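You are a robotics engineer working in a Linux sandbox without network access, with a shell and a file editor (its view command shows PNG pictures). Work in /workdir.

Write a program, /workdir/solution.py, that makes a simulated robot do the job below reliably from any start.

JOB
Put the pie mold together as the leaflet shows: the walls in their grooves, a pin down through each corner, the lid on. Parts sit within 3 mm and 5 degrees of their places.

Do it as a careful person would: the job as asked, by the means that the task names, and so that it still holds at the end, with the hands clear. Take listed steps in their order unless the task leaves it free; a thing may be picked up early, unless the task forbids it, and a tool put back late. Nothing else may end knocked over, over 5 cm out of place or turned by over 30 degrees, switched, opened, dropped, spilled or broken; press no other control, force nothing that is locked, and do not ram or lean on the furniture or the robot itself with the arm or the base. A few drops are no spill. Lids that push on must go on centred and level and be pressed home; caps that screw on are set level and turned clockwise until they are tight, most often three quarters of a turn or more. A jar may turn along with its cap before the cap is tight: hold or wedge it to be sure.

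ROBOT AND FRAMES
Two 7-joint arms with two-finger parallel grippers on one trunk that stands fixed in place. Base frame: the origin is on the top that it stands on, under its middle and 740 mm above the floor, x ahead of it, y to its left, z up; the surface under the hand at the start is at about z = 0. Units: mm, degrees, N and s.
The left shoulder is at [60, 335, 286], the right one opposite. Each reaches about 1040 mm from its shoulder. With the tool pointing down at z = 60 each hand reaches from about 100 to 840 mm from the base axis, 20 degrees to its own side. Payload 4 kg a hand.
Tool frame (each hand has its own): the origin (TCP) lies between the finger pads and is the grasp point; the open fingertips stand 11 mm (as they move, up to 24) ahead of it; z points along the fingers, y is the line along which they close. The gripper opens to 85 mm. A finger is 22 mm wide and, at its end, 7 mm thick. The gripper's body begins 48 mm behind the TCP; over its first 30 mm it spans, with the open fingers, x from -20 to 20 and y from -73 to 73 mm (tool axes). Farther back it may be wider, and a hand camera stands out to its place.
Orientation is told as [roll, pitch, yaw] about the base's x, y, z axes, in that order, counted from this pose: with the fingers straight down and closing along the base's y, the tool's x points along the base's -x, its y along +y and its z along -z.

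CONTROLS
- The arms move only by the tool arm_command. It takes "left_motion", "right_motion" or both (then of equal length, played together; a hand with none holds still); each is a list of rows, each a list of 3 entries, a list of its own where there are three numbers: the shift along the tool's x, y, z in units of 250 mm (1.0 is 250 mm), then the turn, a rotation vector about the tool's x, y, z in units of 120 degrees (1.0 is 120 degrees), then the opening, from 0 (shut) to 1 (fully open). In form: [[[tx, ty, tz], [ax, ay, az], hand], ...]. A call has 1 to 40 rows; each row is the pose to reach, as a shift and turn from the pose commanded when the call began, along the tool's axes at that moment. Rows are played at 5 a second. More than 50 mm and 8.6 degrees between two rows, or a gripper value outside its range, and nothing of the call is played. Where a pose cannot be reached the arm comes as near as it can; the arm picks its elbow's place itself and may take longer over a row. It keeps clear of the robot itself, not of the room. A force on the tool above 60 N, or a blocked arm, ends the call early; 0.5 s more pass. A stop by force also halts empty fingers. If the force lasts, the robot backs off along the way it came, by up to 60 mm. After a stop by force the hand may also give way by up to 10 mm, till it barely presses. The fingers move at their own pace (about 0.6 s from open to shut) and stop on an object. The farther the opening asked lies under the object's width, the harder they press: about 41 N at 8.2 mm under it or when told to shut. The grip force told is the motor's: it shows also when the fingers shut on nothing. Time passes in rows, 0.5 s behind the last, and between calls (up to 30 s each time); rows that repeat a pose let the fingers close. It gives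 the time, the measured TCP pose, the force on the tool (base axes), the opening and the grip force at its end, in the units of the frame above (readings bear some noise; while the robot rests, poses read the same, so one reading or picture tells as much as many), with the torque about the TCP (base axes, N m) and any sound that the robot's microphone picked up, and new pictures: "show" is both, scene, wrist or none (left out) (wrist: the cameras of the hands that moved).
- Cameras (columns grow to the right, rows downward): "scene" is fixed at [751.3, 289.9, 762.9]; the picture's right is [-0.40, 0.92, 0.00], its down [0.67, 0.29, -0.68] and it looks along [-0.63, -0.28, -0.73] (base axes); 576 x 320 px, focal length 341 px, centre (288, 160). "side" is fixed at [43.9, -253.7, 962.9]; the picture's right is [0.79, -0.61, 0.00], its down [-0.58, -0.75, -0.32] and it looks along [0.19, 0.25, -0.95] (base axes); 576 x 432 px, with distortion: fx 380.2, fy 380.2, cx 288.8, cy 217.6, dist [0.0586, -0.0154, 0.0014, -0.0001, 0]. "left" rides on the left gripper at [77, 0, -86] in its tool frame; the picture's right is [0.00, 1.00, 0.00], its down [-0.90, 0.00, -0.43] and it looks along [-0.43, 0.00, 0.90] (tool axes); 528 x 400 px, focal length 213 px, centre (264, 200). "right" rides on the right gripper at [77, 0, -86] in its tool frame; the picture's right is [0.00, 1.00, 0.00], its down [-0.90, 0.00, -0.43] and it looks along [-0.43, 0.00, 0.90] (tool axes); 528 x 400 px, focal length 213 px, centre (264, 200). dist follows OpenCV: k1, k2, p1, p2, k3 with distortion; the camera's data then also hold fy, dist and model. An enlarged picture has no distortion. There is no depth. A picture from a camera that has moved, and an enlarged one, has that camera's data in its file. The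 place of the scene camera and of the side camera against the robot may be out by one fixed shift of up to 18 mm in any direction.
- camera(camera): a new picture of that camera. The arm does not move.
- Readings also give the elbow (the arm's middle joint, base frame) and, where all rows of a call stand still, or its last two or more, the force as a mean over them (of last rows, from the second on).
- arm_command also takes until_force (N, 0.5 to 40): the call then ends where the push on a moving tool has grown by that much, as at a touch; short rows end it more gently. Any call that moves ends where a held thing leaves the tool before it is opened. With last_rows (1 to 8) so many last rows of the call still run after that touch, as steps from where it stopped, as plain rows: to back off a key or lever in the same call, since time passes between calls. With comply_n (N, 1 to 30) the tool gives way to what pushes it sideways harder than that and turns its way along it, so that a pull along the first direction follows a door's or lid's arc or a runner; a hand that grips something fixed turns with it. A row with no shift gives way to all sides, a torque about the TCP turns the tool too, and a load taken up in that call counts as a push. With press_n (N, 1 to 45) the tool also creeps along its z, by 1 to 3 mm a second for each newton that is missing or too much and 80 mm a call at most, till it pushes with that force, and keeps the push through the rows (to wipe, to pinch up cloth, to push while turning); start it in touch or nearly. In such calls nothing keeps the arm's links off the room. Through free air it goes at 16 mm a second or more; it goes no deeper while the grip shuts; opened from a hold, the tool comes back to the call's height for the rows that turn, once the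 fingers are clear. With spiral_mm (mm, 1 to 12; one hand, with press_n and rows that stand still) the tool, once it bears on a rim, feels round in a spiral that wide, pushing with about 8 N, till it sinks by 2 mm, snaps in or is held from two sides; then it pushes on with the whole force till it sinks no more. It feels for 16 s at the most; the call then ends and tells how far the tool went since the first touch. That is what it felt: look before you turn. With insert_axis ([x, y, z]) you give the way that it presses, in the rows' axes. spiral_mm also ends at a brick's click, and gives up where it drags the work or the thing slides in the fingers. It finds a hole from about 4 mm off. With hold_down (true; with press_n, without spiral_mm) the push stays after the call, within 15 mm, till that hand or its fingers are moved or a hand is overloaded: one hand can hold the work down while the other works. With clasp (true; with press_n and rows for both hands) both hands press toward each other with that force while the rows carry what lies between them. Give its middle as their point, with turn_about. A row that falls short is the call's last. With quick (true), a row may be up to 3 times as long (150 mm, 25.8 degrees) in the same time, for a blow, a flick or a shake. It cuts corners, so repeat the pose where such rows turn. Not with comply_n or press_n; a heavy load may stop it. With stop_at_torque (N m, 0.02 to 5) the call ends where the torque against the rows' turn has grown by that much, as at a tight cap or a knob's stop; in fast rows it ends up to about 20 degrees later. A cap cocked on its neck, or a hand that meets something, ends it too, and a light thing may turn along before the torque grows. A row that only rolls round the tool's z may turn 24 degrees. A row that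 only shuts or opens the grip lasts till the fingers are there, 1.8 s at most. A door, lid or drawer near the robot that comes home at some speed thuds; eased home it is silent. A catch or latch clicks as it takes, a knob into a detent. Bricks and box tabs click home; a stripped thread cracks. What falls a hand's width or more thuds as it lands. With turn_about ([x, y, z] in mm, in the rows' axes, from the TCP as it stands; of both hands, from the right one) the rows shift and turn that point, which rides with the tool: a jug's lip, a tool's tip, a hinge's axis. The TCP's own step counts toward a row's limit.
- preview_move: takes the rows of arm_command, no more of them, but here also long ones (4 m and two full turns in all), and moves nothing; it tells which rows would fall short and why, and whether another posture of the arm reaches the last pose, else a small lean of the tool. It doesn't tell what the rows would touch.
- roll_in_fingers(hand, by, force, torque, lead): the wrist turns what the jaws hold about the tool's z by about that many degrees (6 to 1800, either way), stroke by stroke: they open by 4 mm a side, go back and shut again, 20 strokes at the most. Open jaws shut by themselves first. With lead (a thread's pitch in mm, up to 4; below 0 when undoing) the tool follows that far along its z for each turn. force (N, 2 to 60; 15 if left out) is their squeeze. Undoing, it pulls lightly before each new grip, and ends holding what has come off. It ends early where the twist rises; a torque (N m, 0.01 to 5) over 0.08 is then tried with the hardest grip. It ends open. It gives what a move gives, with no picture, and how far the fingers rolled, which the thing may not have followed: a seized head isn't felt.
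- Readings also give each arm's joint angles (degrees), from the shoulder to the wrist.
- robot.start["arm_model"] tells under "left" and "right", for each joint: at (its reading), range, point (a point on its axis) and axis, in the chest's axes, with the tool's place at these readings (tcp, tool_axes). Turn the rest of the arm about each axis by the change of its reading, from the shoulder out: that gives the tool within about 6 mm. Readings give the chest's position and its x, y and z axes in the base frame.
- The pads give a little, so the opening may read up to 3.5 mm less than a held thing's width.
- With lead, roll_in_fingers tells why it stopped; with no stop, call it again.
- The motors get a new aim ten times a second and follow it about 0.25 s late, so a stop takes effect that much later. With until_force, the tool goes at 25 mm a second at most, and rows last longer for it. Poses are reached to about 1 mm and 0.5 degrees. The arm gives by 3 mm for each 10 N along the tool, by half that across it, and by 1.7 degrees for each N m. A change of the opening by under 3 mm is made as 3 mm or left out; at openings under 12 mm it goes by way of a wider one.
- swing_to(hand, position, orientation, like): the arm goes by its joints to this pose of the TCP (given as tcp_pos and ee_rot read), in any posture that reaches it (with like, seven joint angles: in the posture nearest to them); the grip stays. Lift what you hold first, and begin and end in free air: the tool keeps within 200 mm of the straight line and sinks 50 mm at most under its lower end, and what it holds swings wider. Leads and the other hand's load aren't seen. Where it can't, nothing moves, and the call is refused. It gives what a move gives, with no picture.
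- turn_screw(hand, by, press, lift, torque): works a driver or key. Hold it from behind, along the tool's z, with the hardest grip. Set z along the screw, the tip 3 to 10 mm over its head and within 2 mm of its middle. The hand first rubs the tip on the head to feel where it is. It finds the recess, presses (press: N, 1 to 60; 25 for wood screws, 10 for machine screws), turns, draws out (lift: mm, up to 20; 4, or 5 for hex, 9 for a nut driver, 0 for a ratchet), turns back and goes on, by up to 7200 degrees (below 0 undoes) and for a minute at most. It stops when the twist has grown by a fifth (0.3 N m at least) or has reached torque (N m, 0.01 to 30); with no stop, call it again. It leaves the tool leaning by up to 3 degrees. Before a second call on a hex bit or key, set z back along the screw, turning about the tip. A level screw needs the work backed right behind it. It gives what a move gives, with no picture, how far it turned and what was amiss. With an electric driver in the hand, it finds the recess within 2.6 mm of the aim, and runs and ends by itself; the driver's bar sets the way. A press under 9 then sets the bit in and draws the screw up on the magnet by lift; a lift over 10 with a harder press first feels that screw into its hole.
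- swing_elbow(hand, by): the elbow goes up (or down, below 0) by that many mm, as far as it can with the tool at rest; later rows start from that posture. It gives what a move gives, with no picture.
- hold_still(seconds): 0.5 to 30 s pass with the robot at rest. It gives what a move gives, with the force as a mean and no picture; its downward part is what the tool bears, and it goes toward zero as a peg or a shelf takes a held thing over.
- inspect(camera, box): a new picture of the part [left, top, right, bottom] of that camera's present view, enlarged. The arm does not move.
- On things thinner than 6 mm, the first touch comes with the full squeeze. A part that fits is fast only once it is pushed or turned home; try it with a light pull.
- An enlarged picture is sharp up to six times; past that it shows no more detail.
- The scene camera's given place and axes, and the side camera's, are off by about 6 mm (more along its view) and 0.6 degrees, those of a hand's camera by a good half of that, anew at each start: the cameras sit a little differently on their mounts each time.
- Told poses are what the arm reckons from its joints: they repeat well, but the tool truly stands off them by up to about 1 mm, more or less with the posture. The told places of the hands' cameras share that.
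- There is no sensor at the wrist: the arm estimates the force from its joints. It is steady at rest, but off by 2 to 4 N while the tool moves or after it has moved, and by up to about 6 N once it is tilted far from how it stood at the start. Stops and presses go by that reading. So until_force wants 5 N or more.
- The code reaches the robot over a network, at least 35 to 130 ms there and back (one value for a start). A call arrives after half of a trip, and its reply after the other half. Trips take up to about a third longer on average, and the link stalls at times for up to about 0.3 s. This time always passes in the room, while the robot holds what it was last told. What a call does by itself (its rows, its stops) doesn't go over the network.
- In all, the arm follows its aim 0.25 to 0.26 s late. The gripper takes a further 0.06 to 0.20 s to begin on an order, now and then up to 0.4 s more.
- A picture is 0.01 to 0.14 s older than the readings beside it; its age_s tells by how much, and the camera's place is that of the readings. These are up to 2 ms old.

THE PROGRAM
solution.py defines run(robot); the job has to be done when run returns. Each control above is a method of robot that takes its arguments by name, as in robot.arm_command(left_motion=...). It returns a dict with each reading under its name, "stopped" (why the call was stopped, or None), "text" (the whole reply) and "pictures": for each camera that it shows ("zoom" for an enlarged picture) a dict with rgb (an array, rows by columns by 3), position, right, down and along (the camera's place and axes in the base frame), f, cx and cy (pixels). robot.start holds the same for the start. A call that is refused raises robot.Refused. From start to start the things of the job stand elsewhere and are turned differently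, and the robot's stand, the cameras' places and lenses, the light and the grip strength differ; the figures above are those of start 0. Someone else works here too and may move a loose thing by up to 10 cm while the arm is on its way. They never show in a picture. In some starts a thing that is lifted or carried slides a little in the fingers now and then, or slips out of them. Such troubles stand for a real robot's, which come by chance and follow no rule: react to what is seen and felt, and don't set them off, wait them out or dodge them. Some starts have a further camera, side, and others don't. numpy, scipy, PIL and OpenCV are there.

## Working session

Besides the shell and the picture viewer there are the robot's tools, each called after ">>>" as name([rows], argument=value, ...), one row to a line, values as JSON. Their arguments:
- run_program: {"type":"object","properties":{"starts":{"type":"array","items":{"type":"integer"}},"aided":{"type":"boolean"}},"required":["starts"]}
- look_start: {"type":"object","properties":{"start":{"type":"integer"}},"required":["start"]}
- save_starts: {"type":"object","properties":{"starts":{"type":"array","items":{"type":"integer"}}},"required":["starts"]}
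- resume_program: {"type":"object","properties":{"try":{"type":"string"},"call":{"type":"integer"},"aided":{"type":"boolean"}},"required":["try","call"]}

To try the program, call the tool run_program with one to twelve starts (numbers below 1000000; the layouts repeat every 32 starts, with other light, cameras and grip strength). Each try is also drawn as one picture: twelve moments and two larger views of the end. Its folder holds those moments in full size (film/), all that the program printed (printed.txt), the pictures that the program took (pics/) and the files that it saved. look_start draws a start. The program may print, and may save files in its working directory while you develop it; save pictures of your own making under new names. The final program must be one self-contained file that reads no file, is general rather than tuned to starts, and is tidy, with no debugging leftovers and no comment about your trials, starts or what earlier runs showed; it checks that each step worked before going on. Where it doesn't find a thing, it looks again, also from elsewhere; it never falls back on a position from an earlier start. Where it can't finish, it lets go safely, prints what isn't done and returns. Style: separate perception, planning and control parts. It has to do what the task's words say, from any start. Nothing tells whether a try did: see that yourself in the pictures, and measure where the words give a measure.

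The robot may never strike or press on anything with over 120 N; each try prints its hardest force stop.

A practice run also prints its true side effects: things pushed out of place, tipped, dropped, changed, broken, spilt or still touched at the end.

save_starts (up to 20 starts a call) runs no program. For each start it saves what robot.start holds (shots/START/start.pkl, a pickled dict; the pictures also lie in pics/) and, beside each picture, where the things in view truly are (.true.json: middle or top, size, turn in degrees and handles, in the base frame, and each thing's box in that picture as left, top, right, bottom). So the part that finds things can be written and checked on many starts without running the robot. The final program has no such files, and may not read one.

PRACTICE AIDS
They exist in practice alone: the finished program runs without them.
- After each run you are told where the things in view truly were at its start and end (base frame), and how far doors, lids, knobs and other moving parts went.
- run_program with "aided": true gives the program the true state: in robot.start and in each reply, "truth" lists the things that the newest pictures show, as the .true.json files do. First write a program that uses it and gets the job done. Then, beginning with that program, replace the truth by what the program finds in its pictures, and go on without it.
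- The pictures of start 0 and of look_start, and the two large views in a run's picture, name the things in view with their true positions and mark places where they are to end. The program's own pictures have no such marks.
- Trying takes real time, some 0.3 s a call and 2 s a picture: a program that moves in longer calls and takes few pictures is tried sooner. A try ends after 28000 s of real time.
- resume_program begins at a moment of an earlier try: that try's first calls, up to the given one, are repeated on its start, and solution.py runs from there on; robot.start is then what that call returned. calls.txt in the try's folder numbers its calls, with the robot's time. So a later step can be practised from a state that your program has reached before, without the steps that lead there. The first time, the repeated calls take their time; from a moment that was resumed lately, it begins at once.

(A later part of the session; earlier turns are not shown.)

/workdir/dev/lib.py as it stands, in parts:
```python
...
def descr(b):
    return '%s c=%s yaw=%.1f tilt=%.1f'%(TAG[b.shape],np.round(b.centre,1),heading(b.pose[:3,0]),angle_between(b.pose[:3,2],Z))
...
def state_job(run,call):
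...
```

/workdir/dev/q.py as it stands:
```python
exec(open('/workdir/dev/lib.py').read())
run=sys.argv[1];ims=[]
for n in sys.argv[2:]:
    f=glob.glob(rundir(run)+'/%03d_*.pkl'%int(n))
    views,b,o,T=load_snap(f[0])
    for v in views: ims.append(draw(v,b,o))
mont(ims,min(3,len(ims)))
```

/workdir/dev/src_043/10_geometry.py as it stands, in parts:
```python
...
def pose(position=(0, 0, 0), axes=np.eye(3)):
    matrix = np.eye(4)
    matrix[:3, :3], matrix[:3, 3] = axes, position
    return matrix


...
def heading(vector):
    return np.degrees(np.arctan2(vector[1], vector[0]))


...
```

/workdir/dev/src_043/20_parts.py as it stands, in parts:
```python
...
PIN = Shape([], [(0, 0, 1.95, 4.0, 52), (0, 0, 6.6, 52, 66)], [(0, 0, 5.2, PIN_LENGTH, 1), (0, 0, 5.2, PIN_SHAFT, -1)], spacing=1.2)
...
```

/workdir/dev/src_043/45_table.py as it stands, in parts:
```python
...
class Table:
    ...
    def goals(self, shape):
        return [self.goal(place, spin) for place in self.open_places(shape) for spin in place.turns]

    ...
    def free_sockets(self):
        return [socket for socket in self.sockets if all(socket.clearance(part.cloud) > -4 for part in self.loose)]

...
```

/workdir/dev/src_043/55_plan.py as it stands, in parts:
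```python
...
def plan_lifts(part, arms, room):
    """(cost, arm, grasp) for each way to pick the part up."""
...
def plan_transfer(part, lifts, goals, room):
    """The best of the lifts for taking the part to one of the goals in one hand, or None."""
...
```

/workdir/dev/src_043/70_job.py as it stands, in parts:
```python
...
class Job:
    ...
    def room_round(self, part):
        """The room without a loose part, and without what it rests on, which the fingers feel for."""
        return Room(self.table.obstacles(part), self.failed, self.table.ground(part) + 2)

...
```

>>> run_program(starts=[168,169,170,171,172,173,174,175,176,178], aided=true)

```text
start 168: the program ran to its end; ended at 1584 s after 1081 calls; force stops 0; side effects: none; picture: runs/043_start168/film.png
truly, at the start (base frame, mm): pie mold base middle [256.0, 75.0, 4.0], turned -60.0 degrees; long mold wall middle [295.0, 304.0, 41.0], turned 0.0 degrees; short mold wall middle [104.0, -203.0, 33.0], turned 91.0 degrees; long mold wall middle [344.0, 399.0, 41.0], turned 8.0 degrees; short mold wall middle [236.0, -293.0, 7.0], turned -26.0 degrees; corner pin middle [226.0, 240.0, 42.0], turned -90.0 degrees; corner pin middle [291.0, 241.0, 42.0], turned -90.0 degrees; corner pin middle [211.0, -79.0, 42.0], turned -90.0 degrees; corner pin middle [276.0, -79.0, 42.0], turned -90.0 degrees; pie mold lid middle [357.0, -155.0, 24.0], turned -90.0 degrees; leaflet middle [542.0, 46.0, 133.0], turned -83.0 degrees; mold parts board middle [295.0, 310.0, 17.0], turned -90.0 degrees; mold parts board middle [295.0, -150.0, 17.0], turned -90.0 degrees; chocolate cookie middle [844.0, 129.0, 119.0], turned -96.0 degrees
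truly, at the end (base frame, mm): pie mold base middle [256.0, 75.0, 4.0], turned -60.0 degrees; long mold wall middle [221.0, 55.0, 37.0], turned -60.0 degrees; short mold wall middle [215.0, 145.0, 37.0], turned -150.0 degrees; long mold wall middle [291.0, 95.0, 37.0], turned 120.0 degrees; short mold wall middle [296.0, 5.0, 37.0], turned 30.0 degrees; corner pin middle [252.0, 171.0, 54.0], turned -55.0 degrees; corner pin middle [175.0, 127.0, 54.0], turned -90.0 degrees; corner pin middle [337.0, 24.0, 54.0], turned -60.0 degrees; corner pin middle [260.0, -20.0, 54.0], turned -120.0 degrees; pie mold lid middle [256.0, 75.0, 79.0], turned -60.0 degrees; leaflet middle [542.0, 46.0, 133.0], turned -83.0 degrees; mold parts board middle [295.0, 321.0, 17.0], turned -89.0 degrees; mold parts board middle [295.0, -150.0, 17.0], turned -90.0 degrees
DROP long [288. 232. 170.]
setback: the left arm was stopped: the held thing left the tool
DROP long [281.  77. 160.]
setback: the right arm was stopped: the held thing left the tool
DROP short [ 108. -182.  171.]
setback: the left arm was stopped: the held thing left the tool
DROP pin [252. 169. 196.]
setback: the right arm was stopped: the held thing left the tool
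the pie mold is together

start 169: the program ran to its end; ended at 1740 s after 1138 calls; force stops 0; side effects: none; picture: runs/043_start169/film.png
truly, at the start (base frame, mm): pie mold base middle [237.0, 83.0, 4.0], turned -120.0 degrees; long mold wall middle [295.0, 304.0, 41.0], turned 0.0 degrees; short mold wall middle [150.0, -183.0, 12.0], turned 132.0 degrees; long mold wall middle [353.0, 455.0, 10.0], turned -179.0 degrees; short mold wall middle [165.0, -279.0, 33.0], turned -62.0 degrees; corner pin middle [226.0, 241.0, 42.0], turned -90.0 degrees; corner pin middle [291.0, 241.0, 42.0], turned -90.0 degrees; corner pin middle [211.0, -79.0, 42.0], turned -90.0 degrees; corner pin middle [276.0, -79.0, 42.0], turned -90.0 degrees; pie mold lid middle [356.0, -185.0, 24.0], turned -96.0 degrees; leaflet middle [539.0, 114.0, 133.0], turned -83.0 degrees; mold parts board middle [295.0, -150.0, 17.0], turned -90.0 degrees; mold parts board middle [295.0, 310.0, 17.0], turned -90.0 degrees; sweet bun middle [857.0, 109.0, 286.0]
truly, at the end (base frame, mm): pie mold base middle [237.0, 84.0, 4.0], turned -120.0 degrees; long mold wall middle [272.0, 63.0, 37.0], turned 59.0 degrees; short mold wall middle [278.0, 153.0, 37.0], turned 149.0 degrees; long mold wall middle [202.0, 104.0, 37.0], turned -121.0 degrees; short mold wall middle [195.0, 14.0, 37.0], turned -31.0 degrees; corner pin middle [241.0, 180.0, 54.0], turned -90.0 degrees; corner pin middle [318.0, 134.0, 54.0], turned -95.0 degrees; corner pin middle [231.0, -12.0, 54.0], turned -126.0 degrees; corner pin middle [155.0, 33.0, 54.0], turned 45.0 degrees; pie mold lid middle [237.0, 83.0, 79.0], turned -121.0 degrees; mold parts board middle [295.0, -150.0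, 17.0], turned -90.0 degrees; leaflet middle [539.0, 114.0, 133.0], turned -83.0 degrees; mold parts board middle [295.0, 310.0, 17.0], turned -90.0 degrees
DROP pin [218. -55. 180.]
setback: the right arm was stopped: the held thing left the tool
DROP pin [301. 222. 182.]
setback: the left arm was stopped: the held thing left the tool
DROP pin [156.  34. 196.]
setback: the right arm was stopped: the held thing left the tool
DROP pin [268. -50. 133.]
setback: the left arm was stopped: the held thing left the tool
the pie mold is together

start 170: the program ran to its end; ended at 6570 s after 3653 calls; force stops 0; side effects: none; picture: runs/043_start170/film.png
truly, at the start (base frame, mm): pie mold base middle [253.0, 79.0, 4.0], turned -58.0 degrees; long mold wall middle [295.0, 304.0, 41.0], turned 0.0 degrees; short mold wall middle [203.0, -170.0, 41.0], turned -171.0 degrees; long mold wall middle [321.0, 343.0, 41.0], turned 177.0 degrees; short mold wall middle [256.0, -292.0, 33.0], turned 11.0 degrees; corner pin middle [226.0, 241.0, 42.0], turned -90.0 degrees; corner pin middle [291.0, 241.0, 42.0], turned -90.0 degrees; corner pin middle [210.0, -79.0, 42.0], turned -90.0 degrees; corner pin middle [276.0, -79.0, 42.0], turned -90.0 degrees; pie mold lid middle [357.0, -155.0, 24.0], turned -90.0 degrees; leaflet middle [540.0, 49.0, 133.0], turned -93.0 degrees; mold parts board middle [295.0, -150.0, 17.0], turned -90.0 degrees; mold parts board middle [295.0, 310.0, 17.0], turned -90.0 degrees; chip cookie middle [857.0, -50.0, 119.0], turned -83.0 degrees
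truly, at the end (base frame, mm): pie mold base middle [253.0, 79.0, 4.0], turned -58.0 degrees; long mold wall middle [287.0, 100.0, 37.0], turned 122.0 degrees; short mold wall middle [296.0, 10.0, 37.0], turned 32.0 degrees; long mold wall middle [218.0, 58.0, 37.0], turned -58.0 degrees; short mold wall middle [210.0, 148.0, 37.0], turned -148.0 degrees; corner pin middle [245.0, 174.0, 54.0], turned -147.0 degrees; corner pin middle [170.0, 128.0, 54.0], turned -118.0 degrees; corner pin middle [350.0, 170.0, 7.0], turned -87.0 degrees; corner pin middle [260.0, -17.0, 54.0], turned -35.0 degrees; pie mold lid middle [390.0, -158.0, 24.0], turned -96.0 degrees; leaflet middle [542.0, 49.0, 133.0], turned -93.0 degrees; mold parts board middle [294.0, 310.0, 17.0], turned -90.0 degrees; mold parts board middle [325.0, -148.0, 17.0], turned -95.0 degrees
DROP pin [315.   8. 182.]
setback: the right arm was stopped: the held thing left the tool
setback: a corner pin cannot be taken
DROP short [208. 124. 170.]
setback: the right arm was stopped: the held thing left the tool
DROP long [385. 180. 169.]
setback: the right arm was stopped: the held thing left the tool
setback: the fingers missed a corner pin
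setback: the fingers missed a corner pin
setback: the fingers missed a corner pin
DROP pin [ 171. -190.  128.]
setback: the left arm was stopped: the held thing left the tool
not in place: corner pin, lid

start 171: the program ran to its end; ended at 1254 s after 848 calls; force stops 0; side effects: none; picture: runs/043_start171/film.png
truly, at the start (base frame, mm): pie mold base middle [242.0, 78.0, 4.0], turned -88.0 degrees; long mold wall middle [262.0, 333.0, 41.0], turned -1.0 degrees; short mold wall middle [344.0, -291.0, 33.0], turned -33.0 degrees; long mold wall middle [331.0, 453.0, 40.0], turned 87.0 degrees; short mold wall middle [104.0, -231.0, 33.0], turned -161.0 degrees; corner pin middle [192.0, 271.0, 42.0], turned -91.0 degrees; corner pin middle [257.0, 270.0, 42.0], turned -91.0 degrees; corner pin middle [211.0, -79.0, 42.0], turned -90.0 degrees; corner pin middle [276.0, -79.0, 42.0], turned -90.0 degrees; pie mold lid middle [357.0, -155.0, 24.0], turned -90.0 degrees; leaflet middle [530.0, 25.0, 133.0], turned -86.0 degrees; mold parts board middle [295.0, -150.0, 17.0], turned -90.0 degrees; sweet bun middle [857.0, 109.0, 286.0]; mold parts board middle [262.0, 339.0, 17.0], turned -91.0 degrees; chip cookie middle [857.0, -50.0, 119.0], turned -83.0 degrees; chocolate cookie middle [844.0, 129.0, 119.0], turned -96.0 degrees
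truly, at the end (base frame, mm): pie mold base middle [242.0, 78.0, 4.0], turned -88.0 degrees; long mold wall middle [201.0, 77.0, 37.0], turned -88.0 degrees; short mold wall middle [245.0, -3.0, 37.0], turned 2.0 degrees; long mold wall middle [282.0, 79.0, 37.0], turned 92.0 degrees; short mold wall middle [239.0, 160.0, 37.0], turned -178.0 degrees; corner pin middle [194.0, 162.0, 54.0], turned -103.0 degrees; corner pin middle [283.0, 165.0, 54.0], turned -60.0 degrees; corner pin middle [200.0, -8.0, 54.0], turned -118.0 degrees; corner pin middle [289.0, -6.0, 54.0], turned -82.0 degrees; pie mold lid middle [241.0, 78.0, 79.0], turned -88.0 degrees; mold parts board middle [262.0, 339.0, 17.0], turned -91.0 degrees; mold parts board middle [295.0, -150.0, 17.0], turned -90.0 degrees; leaflet middle [530.0, 25.0, 133.0], turned -86.0 degrees
DROP pin [272. 234. 182.]
setback: the right arm was stopped: the held thing left the tool
DROP lid [242.  78. 148.]
setback: the right arm was stopped: the held thing left the tool
the pie mold is together

start 172: the program ran to its end; ended at 1735 s after 1233 calls; force stops 0; side effects: none; picture: runs/043_start172/film.png
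truly, at the start (base frame, mm): pie mold base middle [248.0, 96.0, 4.0], turned -87.0 degrees; long mold wall middle [295.0, 304.0, 41.0], turned 0.0 degrees; short mold wall middle [245.0, -156.0, 41.0], turned 0.0 degrees; long mold wall middle [340.0, 466.0, 8.0], turned -19.0 degrees; short mold wall middle [130.0, -155.0, 33.0], turned -79.0 degrees; corner pin middle [226.0, 240.0, 42.0], turned -90.0 degrees; corner pin middle [291.0, 241.0, 42.0], turned -90.0 degrees; corner pin middle [211.0, -79.0, 42.0], turned -90.0 degrees; corner pin middle [276.0, -79.0, 42.0], turned -90.0 degrees; pie mold lid middle [357.0, -155.0, 24.0], turned -90.0 degrees; leaflet middle [528.0, 80.0, 133.0], turned -89.0 degrees; mold parts board middle [295.0, 310.0, 17.0], turned -90.0 degrees; mold parts board middle [295.0, -150.0, 17.0], turned -90.0 degrees; chip cookie middle [857.0, -50.0, 119.0], turned -83.0 degrees; sweet bun middle [872.0, -17.0, 284.0]; chocolate cookie middle [844.0, 129.0, 119.0], turned -96.0 degrees
truly, at the end (base frame, mm): pie mold base middle [248.0, 96.0, 4.0], turned -87.0 degrees; long mold wall middle [207.0, 94.0, 37.0], turned -88.0 degrees; short mold wall middle [251.0, 14.0, 37.0], turned 3.0 degrees; long mold wall middle [289.0, 97.0, 37.0], turned 92.0 degrees; short mold wall middle [244.0, 177.0, 37.0], turned -178.0 degrees; corner pin middle [199.0, 179.0, 54.0], turned -86.0 degrees; corner pin middle [289.0, 183.0, 54.0], turned -91.0 degrees; corner pin middle [207.0, 9.0, 54.0], turned -86.0 degrees; corner pin middle [297.0, 13.0, 54.0], turned 138.0 degrees; pie mold lid middle [247.0, 96.0, 79.0], turned -88.0 degrees; leaflet middle [528.0, 80.0, 133.0], turned -89.0 degrees; mold parts board middle [295.0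, 310.0, 17.0], turned -90.0 degrees; mold parts board middle [295.0, -150.0, 17.0], turned -90.0 degrees
DROP pin [297.  13. 196.]
setback: the left arm was stopped: the held thing left the tool
a short wall does not sit in its place
DROP short [234.   8. 132.]
setback: the left arm was stopped: the held thing left the tool
setback: the left arm was stopped: stopped in row 4 (left hand): the held thing left the tool; the commanded pose is now the measured one
the pie mold is together

start 173: the program ran to its end; ended at 1275 s after 951 calls; force stops 0; side effects: none; picture: runs/043_start173/film.png
truly, at the start (base frame, mm): pie mold base middle [209.0, 39.0, 4.0], turned -89.0 degrees; long mold wall middle [245.0, 254.0, 41.0], turned 0.0 degrees; short mold wall middle [63.0, -212.0, 33.0], turned -102.0 degrees; long mold wall middle [272.0, 396.0, 33.0], turned 13.0 degrees; short mold wall middle [228.0, -232.0, 41.0], turned -71.0 degrees; corner pin middle [176.0, 191.0, 42.0], turned -90.0 degrees; corner pin middle [241.0, 191.0, 42.0], turned -90.0 degrees; corner pin middle [161.0, -129.0, 42.0], turned -90.0 degrees; corner pin middle [226.0, -129.0, 42.0], turned -90.0 degrees; pie mold lid middle [307.0, -205.0, 24.0], turned -90.0 degrees; leaflet middle [490.0, 41.0, 133.0], turned -86.0 degrees; sweet bun middle [807.0, 59.0, 286.0]; mold parts board middle [245.0, -200.0, 17.0], turned -90.0 degrees; chocolate cookie middle [794.0, 79.0, 119.0], turned -96.0 degrees; sweet bun middle [822.0, -67.0, 284.0]; mold parts board middle [245.0, 260.0, 17.0], turned -90.0 degrees
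truly, at the end (base frame, mm): pie mold base middle [209.0, 39.0, 4.0], turned -89.0 degrees; long mold wall middle [250.0, 39.0, 37.0], turned 91.0 degrees; short mold wall middle [208.0, 119.0, 37.0], turned -179.0 degrees; long mold wall middle [168.0, 38.0, 37.0], turned -89.0 degrees; short mold wall middle [211.0, -42.0, 37.0], turned 1.0 degrees; corner pin middle [163.0, 122.0, 54.0], turned -117.0 degrees; corner pin middle [253.0, 124.0, 54.0], turned -68.0 degrees; corner pin middle [167.0, -46.0, 54.0], turned -148.0 degrees; corner pin middle [256.0, -45.0, 54.0], turned -97.0 degrees; pie mold lid middle [209.0, 39.0, 79.0], turned -89.0 degrees; leaflet middle [490.0, 41.0, 133.0], turned -86.0 degrees; mold parts board middle [245.0, -200.0, 17.0], turned -90.0 degrees; mold parts board middle [245.0, 260.0, 17.0], turned -90.0 degrees
DROP pin [ 239. -105.  182.]
setback: the left arm was stopped: the held thing left the tool
setback: the left arm was stopped: stopped in row 4 (left hand): the held thing left the tool; the commanded pose is now the measured one
DROP lid [209.  40. 149.]
setback: the left arm was stopped: the held thing left the tool
the pie mold is together

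start 174: the program ran to its end; ended at 1021 s after 761 calls; force stops 0; side effects: none; picture: runs/043_start174/film.png
truly, at the start (base frame, mm): pie mold base middle [192.0, 123.0, 4.0], turned -105.0 degrees; long mold wall middle [321.0, 259.0, 41.0], turned 83.0 degrees; short mold wall middle [231.0, -159.0, 41.0], turned -80.0 degrees; long mold wall middle [342.0, 452.0, 33.0], turned -27.0 degrees; short mold wall middle [141.0, -151.0, 41.0], turned 0.0 degrees; corner pin middle [167.0, 297.0, 42.0], turned -97.0 degrees; corner pin middle [231.0, 290.0, 42.0], turned -97.0 degrees; corner pin middle [161.0, -29.0, 42.0], turned -90.0 degrees; corner pin middle [226.0, -29.0, 42.0], turned -90.0 degrees; pie mold lid middle [307.0, -105.0, 24.0], turned -90.0 degrees; leaflet middle [495.0, 121.0, 133.0], turned -97.0 degrees; mold parts board middle [245.0, -100.0, 17.0], turned -90.0 degrees; mold parts board middle [244.0, 358.0, 17.0], turned -97.0 degrees; sweet bun middle [807.0, 159.0, 286.0]; chocolate cookie middle [794.0, 179.0, 119.0], turned -96.0 degrees
truly, at the end (base frame, mm): pie mold base middle [192.0, 123.0, 4.0], turned -105.0 degrees; long mold wall middle [152.0, 134.0, 37.0], turned -105.0 degrees; short mold wall middle [212.0, 202.0, 37.0], turned 165.0 degrees; long mold wall middle [230.0, 113.0, 37.0], turned 75.0 degrees; short mold wall middle [170.0, 45.0, 37.0], turned -15.0 degrees; corner pin middle [170.0, 216.0, 54.0], turned -112.0 degrees; corner pin middle [255.0, 194.0, 54.0], turned -52.0 degrees; corner pin middle [127.0, 53.0, 54.0], turned -76.0 degrees; corner pin middle [212.0, 30.0, 54.0], turned -78.0 degrees; pie mold lid middle [191.0, 124.0, 79.0], turned -105.0 degrees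; mold parts board middle [245.0, -100.0, 17.0], turned -90.0 degrees; leaflet middle [495.0, 121.0, 133.0], turned -97.0 degrees; mold parts board middle [244.0, 358.0, 17.0], turned -97.0 degrees
DROP lid [209.  92. 145.]
setback: the right arm was stopped: the held thing left the tool
the pie mold is together

start 175: the program crashed; ended at 2720 s after 2025 calls; force stops 0; side effects: none; picture: runs/043_start175/film.png
truly, at the start (base frame, mm): pie mold base middle [212.0, 137.0, 4.0], turned -83.0 degrees; long mold wall middle [245.0, 354.0, 41.0], turned 0.0 degrees; short mold wall middle [221.0, -242.0, 33.0], turned 26.0 degrees; long mold wall middle [245.0, 419.0, 41.0], turned 0.0 degrees; short mold wall middle [75.0, -238.0, 33.0], turned 24.0 degrees; corner pin middle [176.0, 291.0, 42.0], turned -90.0 degrees; corner pin middle [241.0, 291.0, 42.0], turned -90.0 degrees; corner pin middle [161.0, -29.0, 42.0], turned -90.0 degrees; corner pin middle [226.0, -29.0, 42.0], turned -90.0 degrees; pie mold lid middle [307.0, -105.0, 24.0], turned -90.0 degrees; leaflet middle [466.0, 33.0, 133.0], turned -89.0 degrees; mold parts board middle [245.0, -100.0, 17.0], turned -90.0 degrees; sweet bun middle [807.0, 159.0, 286.0]; mold parts board middle [245.0, 360.0, 17.0], turned -90.0 degrees; chip cookie middle [807.0, 0.0, 119.0], turned -83.0 degrees; chocolate cookie middle [794.0, 179.0, 119.0], turned -96.0 degrees
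truly, at the end (base frame, mm): pie mold base middle [212.0, 137.0, 4.0], turned -83.0 degrees; long mold wall middle [171.0, 132.0, 37.0], turned -83.0 degrees; short mold wall middle [223.0, 57.0, 37.0], turned 8.0 degrees; long mold wall middle [253.0, 142.0, 37.0], turned 98.0 degrees; short mold wall middle [202.0, 217.0, 37.0], turned -173.0 degrees; corner pin middle [158.0, 216.0, 54.0], turned -79.0 degrees; corner pin middle [245.0, 228.0, 54.0], turned -78.0 degrees; corner pin middle [228.0, 23.0, 34.0], turned -103.0 degrees; corner pin middle [268.0, 59.0, 54.0], turned -83.0 degrees; pie mold lid middle [307.0, -110.0, 24.0], turned -88.0 degrees; mold parts board middle [245.0, -106.0, 17.0], turned -88.0 degrees; mold parts board middle [245.0, 370.0, 17.0], turned -90.0 degrees; leaflet middle [466.0, 33.0, 133.0], turned -89.0 degrees
DROP pin [179.  48. 196.]
setback: the right arm was stopped: the held thing left the tool
setback: a corner pin cannot be taken
setback: no corner pin is in sight
setback: no corner pin is in sight
setback: a corner pin cannot be taken
setback: no corner pin is in sight
setback: no corner pin is in sight
setback: no corner pin is in sight
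setback: no corner pin is in sight
setback: no corner pin is in sight
setback: no corner pin is in sight
setback: no corner pin is in sight
setback: no corner pin is in sight
setback: no corner pin is in sight
Traceback (most recent call last):
  File "solution.py", line 2507, in run
    job.work()
    ~~~~~~~~^^
  File "solution.py", line 2477, in work
    self.survey()
    ~~~~~~~~~~~^^
  File "solution.py", line 2624, in _survey2
    if DEV['calls']>2000: raise RuntimeError('practice cap')
                          ^^^^^^^^^^^^^^^^^^^^^^^^^^^^^^^^^^
RuntimeError: practice cap

start 176: the program ran to its end; ended at 2316 s after 1741 calls; force stops 0; side effects: none; picture: runs/043_start176/film.png
truly, at the start (base frame, mm): pie mold base middle [232.0, 76.0, 4.0], turned -92.0 degrees; long mold wall middle [295.0, 304.0, 41.0], turned 0.0 degrees; short mold wall middle [133.0, -225.0, 33.0], turned 117.0 degrees; long mold wall middle [295.0, 369.0, 41.0], turned 0.0 degrees; short mold wall middle [282.0, -289.0, 33.0], turned -91.0 degrees; corner pin middle [226.0, 241.0, 42.0], turned -90.0 degrees; corner pin middle [291.0, 241.0, 42.0], turned -90.0 degrees; corner pin middle [211.0, -79.0, 42.0], turned -90.0 degrees; corner pin middle [276.0, -79.0, 42.0], turned -90.0 degrees; pie mold lid middle [357.0, -155.0, 24.0], turned -90.0 degrees; leaflet middle [547.0, 40.0, 133.0], turned -90.0 degrees; mold parts board middle [295.0, -150.0, 17.0], turned -90.0 degrees; mold parts board middle [295.0, 310.0, 17.0], turned -90.0 degrees; chocolate cookie middle [844.0, 129.0, 119.0], turned -96.0 degrees; cherry cookie middle [850.0, 39.0, 119.0], turned -78.0 degrees; sweet bun middle [872.0, -17.0, 284.0]
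truly, at the end (base frame, mm): pie mold base middle [232.0, 76.0, 4.0], turned -92.0 degrees; long mold wall middle [191.0, 78.0, 37.0], turned -92.0 degrees; short mold wall middle [234.0, 157.0, 37.0], turned 178.0 degrees; long mold wall middle [273.0, 75.0, 37.0], turned 88.0 degrees; short mold wall middle [230.0, -5.0, 37.0], turned -2.0 degrees; corner pin middle [190.0, 163.0, 54.0], turned -92.0 degrees; corner pin middle [279.0, 159.0, 54.0], turned -91.0 degrees; corner pin middle [274.0, -10.0, 54.0], turned -93.0 degrees; corner pin middle [186.0, -7.0, 54.0], turned 162.0 degrees; pie mold lid middle [232.0, 76.0, 79.0], turned -92.0 degrees; leaflet middle [547.0, 40.0, 133.0], turned -90.0 degrees; mold parts board middle [305.0, -155.0, 17.0], turned -88.0 degrees; mold parts board middle [295.0, 310.0, 17.0], turned -90.0 degrees
DROP pin [274.  -9. 196.]
setback: the left arm was stopped: the held thing left the tool
setback: the fingers missed a corner pin
setback: the fingers missed a corner pin
setback: the fingers missed a corner pin
setback: the fingers missed a corner pin
setback: the fingers missed a corner pin
setback: the fingers missed a corner pin
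setback: the fingers missed a corner pin
setback: the fingers missed a corner pin
DROP pin [351.  50. 142.]
setback: the left arm was stopped: the held thing left the tool
DROP pin [351.  52. 134.]
setback: the left arm was stopped: the held thing left the tool
DROP lid [290. -23. 146.]
setback: the left arm was stopped: the held thing left the tool
the pie mold is together

start 178: the program ran to its end; ended at 1477 s after 1064 calls; force stops 0; side effects: none; picture: runs/043_start178/film.png
truly, at the start (base frame, mm): pie mold base middle [482.0, 58.0, 4.0], turned -170.0 degrees; long mold wall middle [582.0, 39.0, 33.0], turned -93.0 degrees; short mold wall middle [131.0, 173.0, 33.0], turned 152.0 degrees; long mold wall middle [801.0, -33.0, 41.0], turned -168.0 degrees; short mold wall middle [209.0, 58.0, 41.0], turned -90.0 degrees; corner pin middle [672.0, 105.0, 42.0], turned 179.0 degrees; corner pin middle [671.0, 41.0, 42.0], turned 179.0 degrees; corner pin middle [321.0, 89.0, 42.0], turned 180.0 degrees; corner pin middle [321.0, 24.0, 42.0], turned 180.0 degrees; pie mold lid middle [245.0, -57.0, 24.0], turned 180.0 degrees; leaflet middle [498.0, -246.0, 133.0], turned 172.0 degrees; mold parts board middle [250.0, 5.0, 17.0], turned 180.0 degrees
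truly, at the end (base frame, mm): pie mold base middle [482.0, 58.0, 4.0], turned -170.0 degrees; long mold wall middle [488.0, 18.0, 37.0], turned 10.0 degrees; short mold wall middle [561.0, 72.0, 37.0], turned 100.0 degrees; long mold wall middle [475.0, 98.0, 37.0], turned -170.0 degrees; short mold wall middle [401.0, 44.0, 37.0], turned -81.0 degrees; corner pin middle [558.0, 116.0, 54.0], turned 129.0 degrees; corner pin middle [573.0, 29.0, 54.0], turned -142.0 degrees; corner pin middle [390.0, 88.0, 54.0], turned -180.0 degrees; corner pin middle [404.0, -1.0, 54.0], turned 159.0 degrees; pie mold lid middle [482.0, 59.0, 79.0], turned 10.0 degrees; mold parts board middle [249.0, 5.0, 17.0], turned -180.0 degrees; leaflet middle [498.0, -246.0, 133.0], turned 172.0 degrees; mold parts board middle [740.0, 35.0, 17.0], turned 179.0 degrees
DROP long [576.  42. 170.]
setback: the left arm was stopped: the held thing left the tool
DROP lid [415.  25. 147.]
setback: the left arm was stopped: the held thing left the tool
DROP lid [375.  -0. 161.]
setback: the left arm was stopped: the held thing left the tool
DROP lid [464.  35. 161.]
setback: the left arm was stopped: the held thing left the tool
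the pie mold is together
```

```bash
cd /workdir; W=175 dev/L 170 | grep -E "fit|set down|SETBACK|DROP|drag|grip|wipe" | awk '$1>600' | head -90
```

```text
671 fit pin 0.66 [280.3 -4.9 12.6] yaw=28.8 lean=80.9 <[-0.7 2.1 1.6] 0 t80> left 37.4
679 fit pin 0.66 [246.1 173. 53.9] yaw=2.0 lean=0.9 <[1.1 -0. -0.1] 0 t0> left 22.6
697 grip left 13.6 [-0.5 1.4 0.5]
721 fit pin 0.73 [260.7 -16.2 54.1] yaw=2.0 lean=0.3 <[0.7 -0.2 0.1] 0 t0> left 23.1
741 grip left 13.6 [-2.4 -1. -1.3]
764 fit short 0.64 [296.6 9.9 36.9] yaw=-148.2 lean=0.5 <[0.6 -0.1 -0.1] -0 t0> left 16.1
787 grip left 2.9 [-1.3 0. -0.6]
788 set down at [366. 130. 0.] -90.00000000000003
799 fit short 0.57 [210.4 146.6 36.9] yaw=32.0 lean=0.4 <[0.4 -0.4 -0.1] -0 t0> right 16.9
821 grip right 2.9 [-1.2 -0.5 1.5]
822 set down at [174. -10. 0.] 89.99999999999999
824 DROP short right [207.5 124.1 169.7]
915 fit short 0.69 [210. 147.2 36.8] yaw=31.7 lean=0.4 <[0. -0.8 -0.2] -0 t0> right 16.8
937 grip right 2.9 [-0.4 -0.9 0.3]
938 set down at [167. 7. 0.] -45.00000000000002
949 fit long 0.69 [287.8 99.7 36.8] yaw=-57.5 lean=0.5 <[-0.2 -0.3 -0.2] 0 t0> right 1.4
971 grip right 2.9 [-1.9 -0.6 0.1]
972 set down at [134. -90. 0.] 89.99999999999999
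984 fit long 0.68 [218.3 56.6 36.4] yaw=122.2 lean=0.2 <[0.3 -0.4 -0.6] 0 t0> right 1.5
1008 grip right 2.9 [-2.2 -0.1 0.1]
1009 set down at [426. 210. 0.] -90.00000000000003
1011 DROP long right [385.4 179.7 168.6]
1085 fit long 0.68 [320. 207. 15.5] yaw=-120.2 lean=93.9 <[0. 0. -0.5] -0 t94> right 7.8
1107 grip right 66.1 [-1.4 -0.1 1.2]
1124 grip left 2.9 [-1.8 3. -2.2]
1126 set down at [230. -286. 0.] 180.0
1141 fit pin 0.80 [285.3 -18.5 7.5] yaw=-166.9 lean=91.3 <[0.3 -0.5 0.5] 0 t90> left 28.0
1161 grip left 18.3 [-4.5 -2.5 14.7]
1162 SETBACK the fingers missed a corner pin 
1226 fit pin 0.75 [261. -28. 8.2] yaw=-160.1 lean=92.6 <[0. -1. 1.2] 0 t90> left 31.5
1246 grip left 18.8 [-0.7 -0.7 15.1]
1247 SETBACK the fingers missed a corner pin 
1311 fit pin 0.75 [238.1 -35.9 7.1] yaw=-143.6 lean=90.3 <[0.1 -0.9 0.1] 0 t90> left 36.3
1332 grip left 0.0 [-0.5 -0.4 -0.3]
1333 SETBACK the fingers missed a corner pin 
1397 fit pin 0.75 [238.9 -35.8 7.1] yaw=-139.6 lean=91.0 <[-0.1 0.2 0.1] 0 t90> left 24.0
1415 grip left 67.9 [-1. -0.3 -2.2]
1418 set down at [152. -219. 7.] -31.994967934687374
1420 DROP pin left [170.7 -190.2 127.6]
1476 fit long 0.59 [129.4 -89.1 34.3] yaw=89.9 lean=0.7 <[-0.6 -0.1 1.3] -0 t0> left 1.5
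1495 grip left 2.9 [-1.2 -0.7 -1.4]
1541 fit long 0.58 [228.9 -290.2 33.] yaw=-179.8 lean=1.1 <[-1.1 -0.2 -0.] 0 t0> left 2.9
1560 grip left 2.9 [-0.4 -0.3 -1.2]
1608 fit short 0.57 [170.6 10. 34.2] yaw=-45.1 lean=0.7 <[0.6 -0. 1.2] -0 t0> left 2.6
1626 grip left 2.9 [-0.9 -0.9 -2.4]
1698 fit short 0.61 [392. 129.8 8.5] yaw=-89.8 lean=78.9 <[1. -0.2 1.5] 0 t80> left 4.3
1716 grip left 76.0 [-0.1 -0.9 -3.]
1732 grip right 2.9 [-2.8 -0.3 -1.8]
1807 fit pin 0.83 [226. 238.5 42.2] yaw=-0.0 lean=3.2 <[1. -1.5 0.2] 0 t5> right 6.2
1826 grip right 13.6 [-1. -1.1 0.4]
1864 fit pin 0.82 [314.8 -76.2 42.1] yaw=-0.1 lean=2.7 <[0.8 -0.2 0.1] 0 t5> right 5.5
1882 grip right 13.6 [-1.4 0.5 1.7]
1918 fit pin 0.78 [291. 241.1 42.2] yaw=-0.1 lean=2.9 <[1. 0.1 0.2] 0 t4> right 8.4
1939 grip right 13.6 [-1. -0.1 0.3]
1977 fit pin 0.83 [35.1 -232.6 9.3] yaw=136.2 lean=91.5 <[0.1 0.4 2.3] 0 t90> right 200.0
1997 grip right 4.1 [0.2 -1.5 -1.6]
2000 set down at [164. 230. 7.] 90.12498429134676
2014 fit pin 0.57 [129.4 230.5 5.3] yaw=151.8 lean=89.8 <[-0.6 0.5 -1.7] 0 t90> right 17.2
2035 grip right 4.1 [-0.2 0.7 -0.3]
2038 set down at [316. 170. 7.] -89.83614062747473
2049 fit pin 0.57 [350. 169.9 2.4] yaw=-66.0 lean=89.9 <[-1. -0.1 -4.6] 0 t90> right 15.7
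2069 grip right 13.3 [-1.7 -0.1 -0.5]
2072 set down at [316. 170. 7.] -89.59914391140484
2084 fit pin 0.57 [350.5 170.9 6.6] yaw=-114.3 lean=90.1 <[-0.5 -0.1 -0.4] 0 t90> right 15.6
2107 grip right 13.3 [-1.4 0.9 0.]
2110 set down at [316. 170. 7.] -89.55571057471398
2122 fit pin 0.57 [350.2 171.5 6.4] yaw=-133.8 lean=90.0 <[0.2 0.5 -0.6] 0 t90> right 15.6
2142 grip right 13.3 [-0.2 0.5 0.4]
2145 set down at [316. 170. 7.] -89.8928221075578
2156 fit pin 0.57 [350.6 170.4 6.5] yaw=-175.7 lean=90.1 <[-0.4 0.4 -0.5] 0 t90> right 15.6
2176 grip right 13.3 [-0.7 0.5 0.2]
2179 set down at [316. 170. 7.] -89.82225050994884
2189 fit pin 0.57 [350.5 170.7 6.8] yaw=176.3 lean=90.3 <[-0.5 0.7 -0.2] 0 t90> right 15.6
2209 grip right 13.3 [0.1 -0.2 -1.1]
2212 set down at [316. 170. 7.] -89.9428915427423
2223 fit pin 0.57 [349.7 169.4 6.8] yaw=-75.5 lean=90.0 <[-0.3 -0.6 -0.2] 0 t90> right 15.6
2243 grip right 13.3 [-0.5 -0.2 0.3]
2246 set down at [316. 170. 7.] -89.75216692123868
2257 fit pin 0.57 [350.4 170.2 7.2] yaw=-130.2 lean=90.2 <[-0.6 0.2 0.2] 0 t90> right 15.6
2279 grip right 13.3 [-1. -0.2 -0.3]
2282 set down at [316. 170. 7.] -89.7133288709685
2293 fit pin 0.57 [349.7 170. 7.] yaw=-77.3 lean=89.9 <[-0.3 -0. -0.] 0 t90> right 15.6
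2313 grip right 13.3 [-1.4 -0.8 0.2]
2316 set down at [316. 170. 7.] -89.5981392506501
2328 fit pin 0.57 [350.6 170.6 6.7] yaw=-159.4 lean=90.3 <[-0.4 0.6 -0.3] 0 t90> right 15.6
2348 grip right 13.3 [0. 0.1 1.7]
2351 set down at [316. 170. 7.] -89.85062594343381
2362 fit pin 0.57 [350.4 170.2 7.2] yaw=-130.4 lean=90.2 <[-0.6 0.2 0.2] 0 t90> right 15.6
2382 grip right 13.3 [-1. -0.8 1.1]
2385 set down at [316. 170. 7.] -89.75018114610539
```

```bash
cd /workdir; W=190 dev/L 175 | grep -E "fit|set down|SETBACK|DROP|drag|grip|wipe|refresh|find" | awk '$1>590' | head -40; echo -----; W=175 dev/L 176 | grep -E "fit|set down|SETBACK|DROP|drag|grip|wipe|feel|final" | awk '$1>560 && $1<1330' | head -90
```

```text
604 find ['lid 0.76 [306.7 -105.4 25.2] yaw=90.0 lean=0.6 <[-0.3 -0.4 1.2] 0 t0>']
604 find ['pin 0.81 [174.1 303.1 42.1] yaw=0.1 lean=3.4 <[-0.9 1.1 0.1] 0 t5>', 'pin 0.79 [250. 40.8 20.] yaw=39.1 lean=113.5 <[5. 2.8 -8.] 0 t136>']
621 refresh pin 0.79 [245.8 38.3 27.1] yaw=40.9 lean=134.9 <[0.8 0.3 -0.9] 0 t136>
621 fit pin 0.79 [245.8 38.3 27.1] yaw=40.9 lean=134.9 <[0.8 0.3 -0.9] 0 t136> left 200.0
629 refresh pin 0.78 [245.5 37.9 28.4] yaw=41.7 lean=136.3 <[0.5 -0.1 0.4] 0 t136>
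629 drag pin 0.78 [245.5 37.9 28.4] yaw=41.7 lean=136.3 <[0.5 -0.1 0.4] 0 t136> left [-22. -21. 0.] [233. 18. 40.] [0. 0.34 -0.94]
636 wipe [211.2 -2.7 29.9] [1.2 3.8 2.1] clock: 890.8
638 fit pin 0.81 [174.1 303.1 42.1] yaw=0.1 lean=3.4 <[-0.9 1.1 0.1] 0 t5> right 8.4
649 refresh pin 0.88 [174.8 302.1 42.] yaw=1.1 lean=5.0 <[-0.2 0.1 -0.] 0 t5>
660 grip right 13.7 [1.9 -1.9 2.7]
696 fit pin 0.78 [223.8 17.1 28.4] yaw=41.7 lean=136.3 <[-4.2 -5.9 -5.6] 0 t180> left 21.4
708 refresh pin 0.51 [234.7 26.4 30.1] yaw=41.3 lean=152.4 <[6.7 3.4 -3.9] 0 t180>
716 refresh pin 0.81 [228.1 22.8 33.6] yaw=40.3 lean=179.8 <[0.1 -0.2 -0.4] 0 t180>
716 SETBACK a corner pin cannot be taken 
770 find ['lid 0.76 [307.1 -109.8 25.1] yaw=91.6 lean=0.5 <[0.1 0.2 1.1] -0 t0>']
770 find ['pin 0.77 [224.2 48.1 7.1] yaw=105.8 lean=92.8 <[-20.8 6.1 -18.9] 0 t129>']
786 refresh pin 0.27 [224. 48.6 0.2] yaw=107.6 lean=94.4 <[-21. 6.6 -25.8] 0 t129>
794 refresh pin 0.24 [224.4 47.7 7.] yaw=113.4 lean=90.7 <[-20.6 5.7 -19.] 0 t129>
801 find ['lid 0.76 [307.1 -109.8 25.1] yaw=91.6 lean=0.5 <[0.1 0.2 1.1] -0 t0>']
801 find ['pin 0.67 [224.3 48.2 7.3] yaw=101.3 lean=93.7 <[-20.7 6.2 -18.7] 0 t129>']
819 refresh pin 0.28 [223.6 48.8 1.9] yaw=104.9 lean=96.0 <[-21.4 6.8 -24.1] 0 t129>
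827 refresh pin 0.22 [224.9 47.5 6.5] yaw=-87.2 lean=87.7 <[-20.1 5.5 -19.5] 0 t129>
827 SETBACK no corner pin is in sight 
881 find ['lid 0.75 [307.2 -109.7 24.3] yaw=91.7 lean=0.5 <[0.2 0.3 0.3] -0 t0>']
881 find ['pin 0.80 [225. 47.6 7.] yaw=106.1 lean=91.2 <[-20. 5.6 -19.] 0 t129>']
898 refresh pin 0.27 [224.2 48.7 0.2] yaw=109.1 lean=93.3 <[-20.8 6.7 -25.8] 0 t129>
906 refresh pin 0.22 [224.2 47.7 8.4] yaw=100.0 lean=91.6 <[-20.8 5.7 -17.6] 0 t129>
913 find ['lid 0.74 [307. -109.8 24.7] yaw=91.7 lean=0.4 <[0. 0.2 0.7] -0 t0>']
913 find ['pin 0.70 [225.1 47.7 7.1] yaw=102.8 lean=91.6 <[-19.9 5.7 -18.9] 0 t129>']
931 refresh pin 0.26 [223.8 48.7 1.4] yaw=103.3 lean=95.3 <[-21.2 6.7 -24.6] 0 t129>
939 refresh pin 0.19 [228.6 48.1 8.8] yaw=105.5 lean=91.4 <[-16.4 6.1 -17.2] 0 t129>
939 SETBACK no corner pin is in sight 
993 find ['lid 0.79 [307. -109.8 24.2] yaw=91.7 lean=0.5 <[0. 0.2 0.2] -0 t0>']
993 find ['pin 0.73 [226.8 48.4 6.8] yaw=-102.2 lean=88.2 <[-18.2 6.4 -19.2] 0 t129>']
1009 refresh pin 0.66 [231.4 23.9 32.2] yaw=40.3 lean=169.1 <[3.4 0.9 -1.8] 0 t180>
1009 fit pin 0.66 [231.4 23.9 32.2] yaw=40.3 lean=169.1 <[3.4 0.9 -1.8] 0 t180> left 200.0
1017 refresh pin 0.86 [228.6 23.1 33.7] yaw=40.0 lean=179.3 <[0.6 0.1 -0.3] 0 t180>
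1017 SETBACK a corner pin cannot be taken 
1071 find ['lid 0.78 [307.1 -109.9 24.7] yaw=91.8 lean=0.2 <[0.1 0.1 0.7] -0 t0>']
1071 find ['pin 0.83 [223.6 47.9 8.] yaw=-99.1 lean=88.9 <[-21.4 5.9 -18.] 0 t129>']
-----
569 feel False [0.9 -1.1 3.1] [0.2 0.3 7.8]
582 fit pin 0.83 [226.4 240.1 42.1] yaw=0.1 lean=1.1 <[0.4 -0.9 0.1] 0 t2> right 7.7
598 final pin 0.79 [225.3 241. 41.9] yaw=-0.5 lean=2.7 <[-0.7 0. -0.1] 0 t2>
600 feel False [-0.3 0.1 -0.1] [-0.8 -0.2 1.]
602 feel False [0.1 -0.2 -0.3] [-0.1 0. 1.8]
604 grip right 13.6 [0.3 -0.3 2.6]
616 feel False [-0.2 0.1 -0.3] [-0.2 -2.2 0.6]
626 feel False [0.3 0.4 3.1] [-1.5 -1.6 7.9]
641 fit pin 0.64 [237.1 -116.3 12.1] yaw=-116.0 lean=93.9 <[1.1 0.7 -3.9] 0 t92> left 18.2
656 final pin 0.76 [235.7 -116.9 15.2] yaw=-101.5 lean=91.3 <[-0.3 0.1 -0.8] 0 t92>
658 feel False [0.2 0.1 0.] [-0.7 -2.9 1.]
661 feel True [1. -0.3 4.7] [-1.2 0.4 1.1]
663 grip left 0.0 [-1.6 -2.1 0.7]
664 SETBACK the fingers missed a corner pin 
728 fit pin 0.71 [234.3 -116.4 10.7] yaw=-116.0 lean=97.5 <[1.3 0.6 -4.3] 0 t90> left 17.5
741 final pin 0.80 [232.1 -116.4 13.9] yaw=128.8 lean=89.8 <[-0.9 0.6 -1.1] 0 t90>
743 feel False [-0.1 0.4 -0.5] [-1.6 -0.9 3.]
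745 feel False [2.8 -1. 6.2] [0.1 1.3 11.6]
747 grip left 0.0 [-0.7 -2.5 3.9]
748 SETBACK the fingers missed a corner pin 
812 fit pin 0.73 [233.9 -117.5 11.3] yaw=68.6 lean=81.3 <[1.9 -0.5 -3.7] 0 t90> left 18.7
824 final pin 0.77 [232.3 -117.2 14.5] yaw=79.5 lean=89.8 <[0.3 -0.2 -0.5] 0 t90>
826 feel False [-0.1 -0.3 -0.] [-1. -2.7 -0.1]
830 feel False [-0. -1.4 5.] [-0.9 -2.9 10.4]
832 grip left 0.0 [-1.5 -1.6 1.1]
833 SETBACK the fingers missed a corner pin 
897 fit pin 0.61 [240. -119.7 7.6] yaw=-109.6 lean=92.3 <[1. 1.3 -7.4] 0 t90> left 30.8
910 final pin 0.78 [238.6 -120.7 13.9] yaw=101.1 lean=89.4 <[-0.4 0.3 -1.1] 0 t90>
912 feel False [-0. 0.6 -0.2] [-1.9 -3.3 1.7]
915 feel True [1.4 -0.3 6.8] [-2.8 0.4 3.6]
917 grip left 0.0 [-1.6 -1.6 1.4]
918 SETBACK the fingers missed a corner pin 
982 fit pin 0.67 [237.9 -120. 15.7] yaw=-118.0 lean=91.9 <[-0.1 1. 0.7] 0 t90> left 17.4
994 final pin 0.77 [237.8 -120.9 13.9] yaw=85.1 lean=89.0 <[-0.2 0.1 -1.1] 0 t90>
996 feel False [0.1 -0.1 0.4] [-1.2 1. 2.4]
999 feel True [1.4 -1.2 6.9] [-1.1 -0.4 2.9]
1001 grip left 0.0 [-1. -0.7 2.]
1002 SETBACK the fingers missed a corner pin 
1066 fit pin 0.74 [236.4 -119.5 16.4] yaw=-118.7 lean=91.5 <[-0.6 1.5 1.4] 0 t90> left 17.5
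1078 final pin 0.76 [236.6 -120.7 14.4] yaw=42.1 lean=89.9 <[-0.4 0.3 -0.6] 0 t90>
1080 feel False [-0.1 -0. -0.1] [-2.2 -1.3 1.6]
1083 feel True [0.2 -0.9 6.3] [-2.2 -0.6 1.9]
1085 grip left 0.0 [-0.8 -0.4 1.7]
1086 SETBACK the fingers missed a corner pin 
1150 fit pin 0.69 [237.5 -123.4 8.6] yaw=59.9 lean=80.5 <[0.5 -0.4 -6.4] 0 t90> left 18.2
1163 final pin 0.78 [236.3 -122.8 14.4] yaw=-14.6 lean=89.9 <[-0.7 0.2 -0.6] 0 t90>
1165 feel False [0.2 -0.2 -0.1] [-0.2 -1.5 2.8]
1168 feel True [0.3 -0.6 6.3] [-1.1 0.1 2.4]
1170 grip left 0.0 [-0.7 -0.5 0.8]
1171 SETBACK the fingers missed a corner pin 
1236 fit pin 0.75 [237.6 -122.9 11.1] yaw=60.1 lean=81.8 <[1.6 0.1 -3.9] 0 t90> left 18.1
1249 final pin 0.78 [235.9 -122.7 14.3] yaw=3.7 lean=89.9 <[-0.1 0.3 -0.7] 0 t90>
1251 feel False [-0.8 -0.5 0.] [-1.8 -0.2 3.8]
1253 feel False [0.2 -1.6 4.8] [-2.2 -0.3 12.8]
1255 grip left 0.0 [-1.2 0. 1.8]
1256 SETBACK the fingers missed a corner pin 
1321 fit pin 0.63 [237.2 -123.2 11.3] yaw=59.5 lean=83.8 <[1.2 -0.2 -3.7] 0 t90> left 16.9
```

```bash
cd /workdir; grep -E "snap" runs/043_start176/log.txt | awk '$1>640 && $1<760' ; grep -E "snap" runs/043_start175/log.txt | awk '$1>610 && $1<800'; sed -n '/^def right_way_up/,/^def /p' src/40_search.py; sed -n '/^def resting/,/^def /p' src/*.py; W=175 dev/L 176 | grep -E "fit|set down|SETBACK|DROP|drag|grip|wipe|feel|final" | awk '$1>1320 && $1<1400'
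```

```text
 641 128    snap 53 inspect
 652 131    snap 54 refresh
 656 132    snap 55 hover
 728 144    snap 56 inspect
 736 147    snap 58 refresh
 741 148    snap 59 hover
 613 134    snap 48 inspect
 621 135    snap 49 refresh
 629 137    snap 51 refresh
 649 145    snap 52 refresh
 654 146    snap 53 hover
 668 146    snap 54 point
 670 147    snap 55 sight
 675 147    snap 56 bore
 696 147    snap 57 inspect
 708 151    snap 58 refresh
 716 151    snap 59 refresh
 778 175    snap 60 inspect
 786 178    snap 61 refresh
 794 180    snap 62 refresh
def right_way_up(pin, views, others, finest):
    """The pin as it was fitted; or, where that matches clearly better, pointing another way from its head."""
    if pin.match > 0.75:
        return pin
    head = apply(pin.pose, PIN_HEAD_MIDDLE * Z)
    heads = [seen for seen, _ in brass_heads(views, head[:2] + np.array([[-20], [20]]), others)]
    head = min(heads, key=lambda seen: np.linalg.norm(seen - head), default=head)
    stands = [turn(Z, yaw) @ turn(Y, lean) for lean in range(10, 131, 10) for yaw in np.arange(0, 360, 10 / np.sin(np.radians(lean)))]
    guesses = [Body(PIN, pose(head - PIN_HEAD_MIDDLE * axes[:, 2], axes)) for axes in stands]
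    guesses = sorted((guess for guess in guesses if guess.pose[2, 3] > -6), key=lambda guess: -edge_match(views, [guess], 2.0, others)[0])
    fits = [polish(guess, views, others, rough_belief(guess, 0.5), finest) for guess in guesses[:3]]
    return max([pin, *(fit for fit in fits if fit.match > max(pin.match + 0.07, 0.6))], key=lambda fit: fit.match)


def search_pins(views, region, known):
def resting(shape, axes, floor):
    """The pose with these axes that has the shape's middle over the origin and its lowest point on floor."""
    middle = axes @ shape.centre
    return pose([-middle[0], -middle[1], floor - (shape.skeleton @ axes[2]).min()], axes)


def stances(shape):
1321 fit pin 0.63 [237.2 -123.2 11.3] yaw=59.5 lean=83.8 <[1.2 -0.2 -3.7] 0 t90> left 16.9
1333 final pin 0.80 [235.4 -122.8 13.9] yaw=33.1 lean=89.4 <[-0.6 0.2 -1.1] 0 t90>
1335 feel False [0.4 -0.3 0.2] [-0.2 -0.1 2.4]
1337 feel False [0.2 -0.7 0.4] [-1.8 -2.7 1.4]
1339 grip left 4.0 [-2.8 -3.3 3.1]
1342 set down at [326. 26. 7.] -44.482437728667655
1347 DROP pin left [350.9 50.5 141.7]
```

```bash
cd /workdir; python dev/q.py 043_start176 54 55; cat > dev/t4.py <<'EOF'
exec(open('/workdir/dev/lib.py').read())
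job,T=state_job('043_start176',641);t=job.table
pin=[p for p in t.loose if p.shape is PIN][0]
print(pin.pose,[ (b.pose[:3,3],heading(b.pose[:3,0])) for b in t.boards])
for run,call in (('043_start176',641),('043_start170',2084),('043_start170',1977),('043_start170',2014)):
    job,T=state_job(run,call);t=job.table
    for pin in [p for p in t.loose if p.shape is PIN and p.lean>45]:
        room=job.room_round(pin);lifts=plan_lifts(pin,job.arms,room)
        print(run,call,descr(pin),'flat',sorted(round(float(l[0]),1) for l in lifts if l[2].flat)[:5],'slant',sorted(round(float(l[0]),1) for l in lifts if not l[2].flat)[:5],'transfer',plan_transfer(pin,[l for l in lifts if not l[2].flat],t.goals(PIN),room), len(t.free_sockets()))
EOF
python dev/t4.py
```

```text
[[  -0.03   -0.91    0.42  222.78]
 [  -0.06    0.42    0.9  -147.08]
 [  -1.      0.     -0.07   14.41]
 [   0.      0.      0.      1.  ]] [(array([294.74, 310.06,   0.35]), np.float64(179.93389728971383)), (array([ 295.33, -149.62,   -0.44]), np.float64(0.04836837107888797))]
043_start176 641 pin c=[ 237.1 -116.3   12.1] yaw=-116.0 tilt=93.9 flat [3.2, 3.5, 3.6, 3.9, 3.9] slant [] transfer None 4
043_start170 2084 pin c=[350.5 170.9   6.6] yaw=-114.3 tilt=90.1 flat [0.6, 0.7, 1.2, 1.3, 1.4] slant [2.3, 2.9, 4.5, 5.1] transfer (np.float64(28.530958219006163), <__main__.Arm object at 0x7f3c3081a0f0>, <__main__.Grasp object at 0x7f3c307018b0>) 4
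043_start170 1977 pin c=[  35.1 -232.6    9.3] yaw=136.2 tilt=91.5 flat [] slant [] transfer None 4
043_start170 2014 pin c=[129.4 230.5   5.3] yaw=151.8 tilt=89.8 flat [2.2, 2.3, 2.4, 2.7, 2.9] slant [] transfer None 4
```

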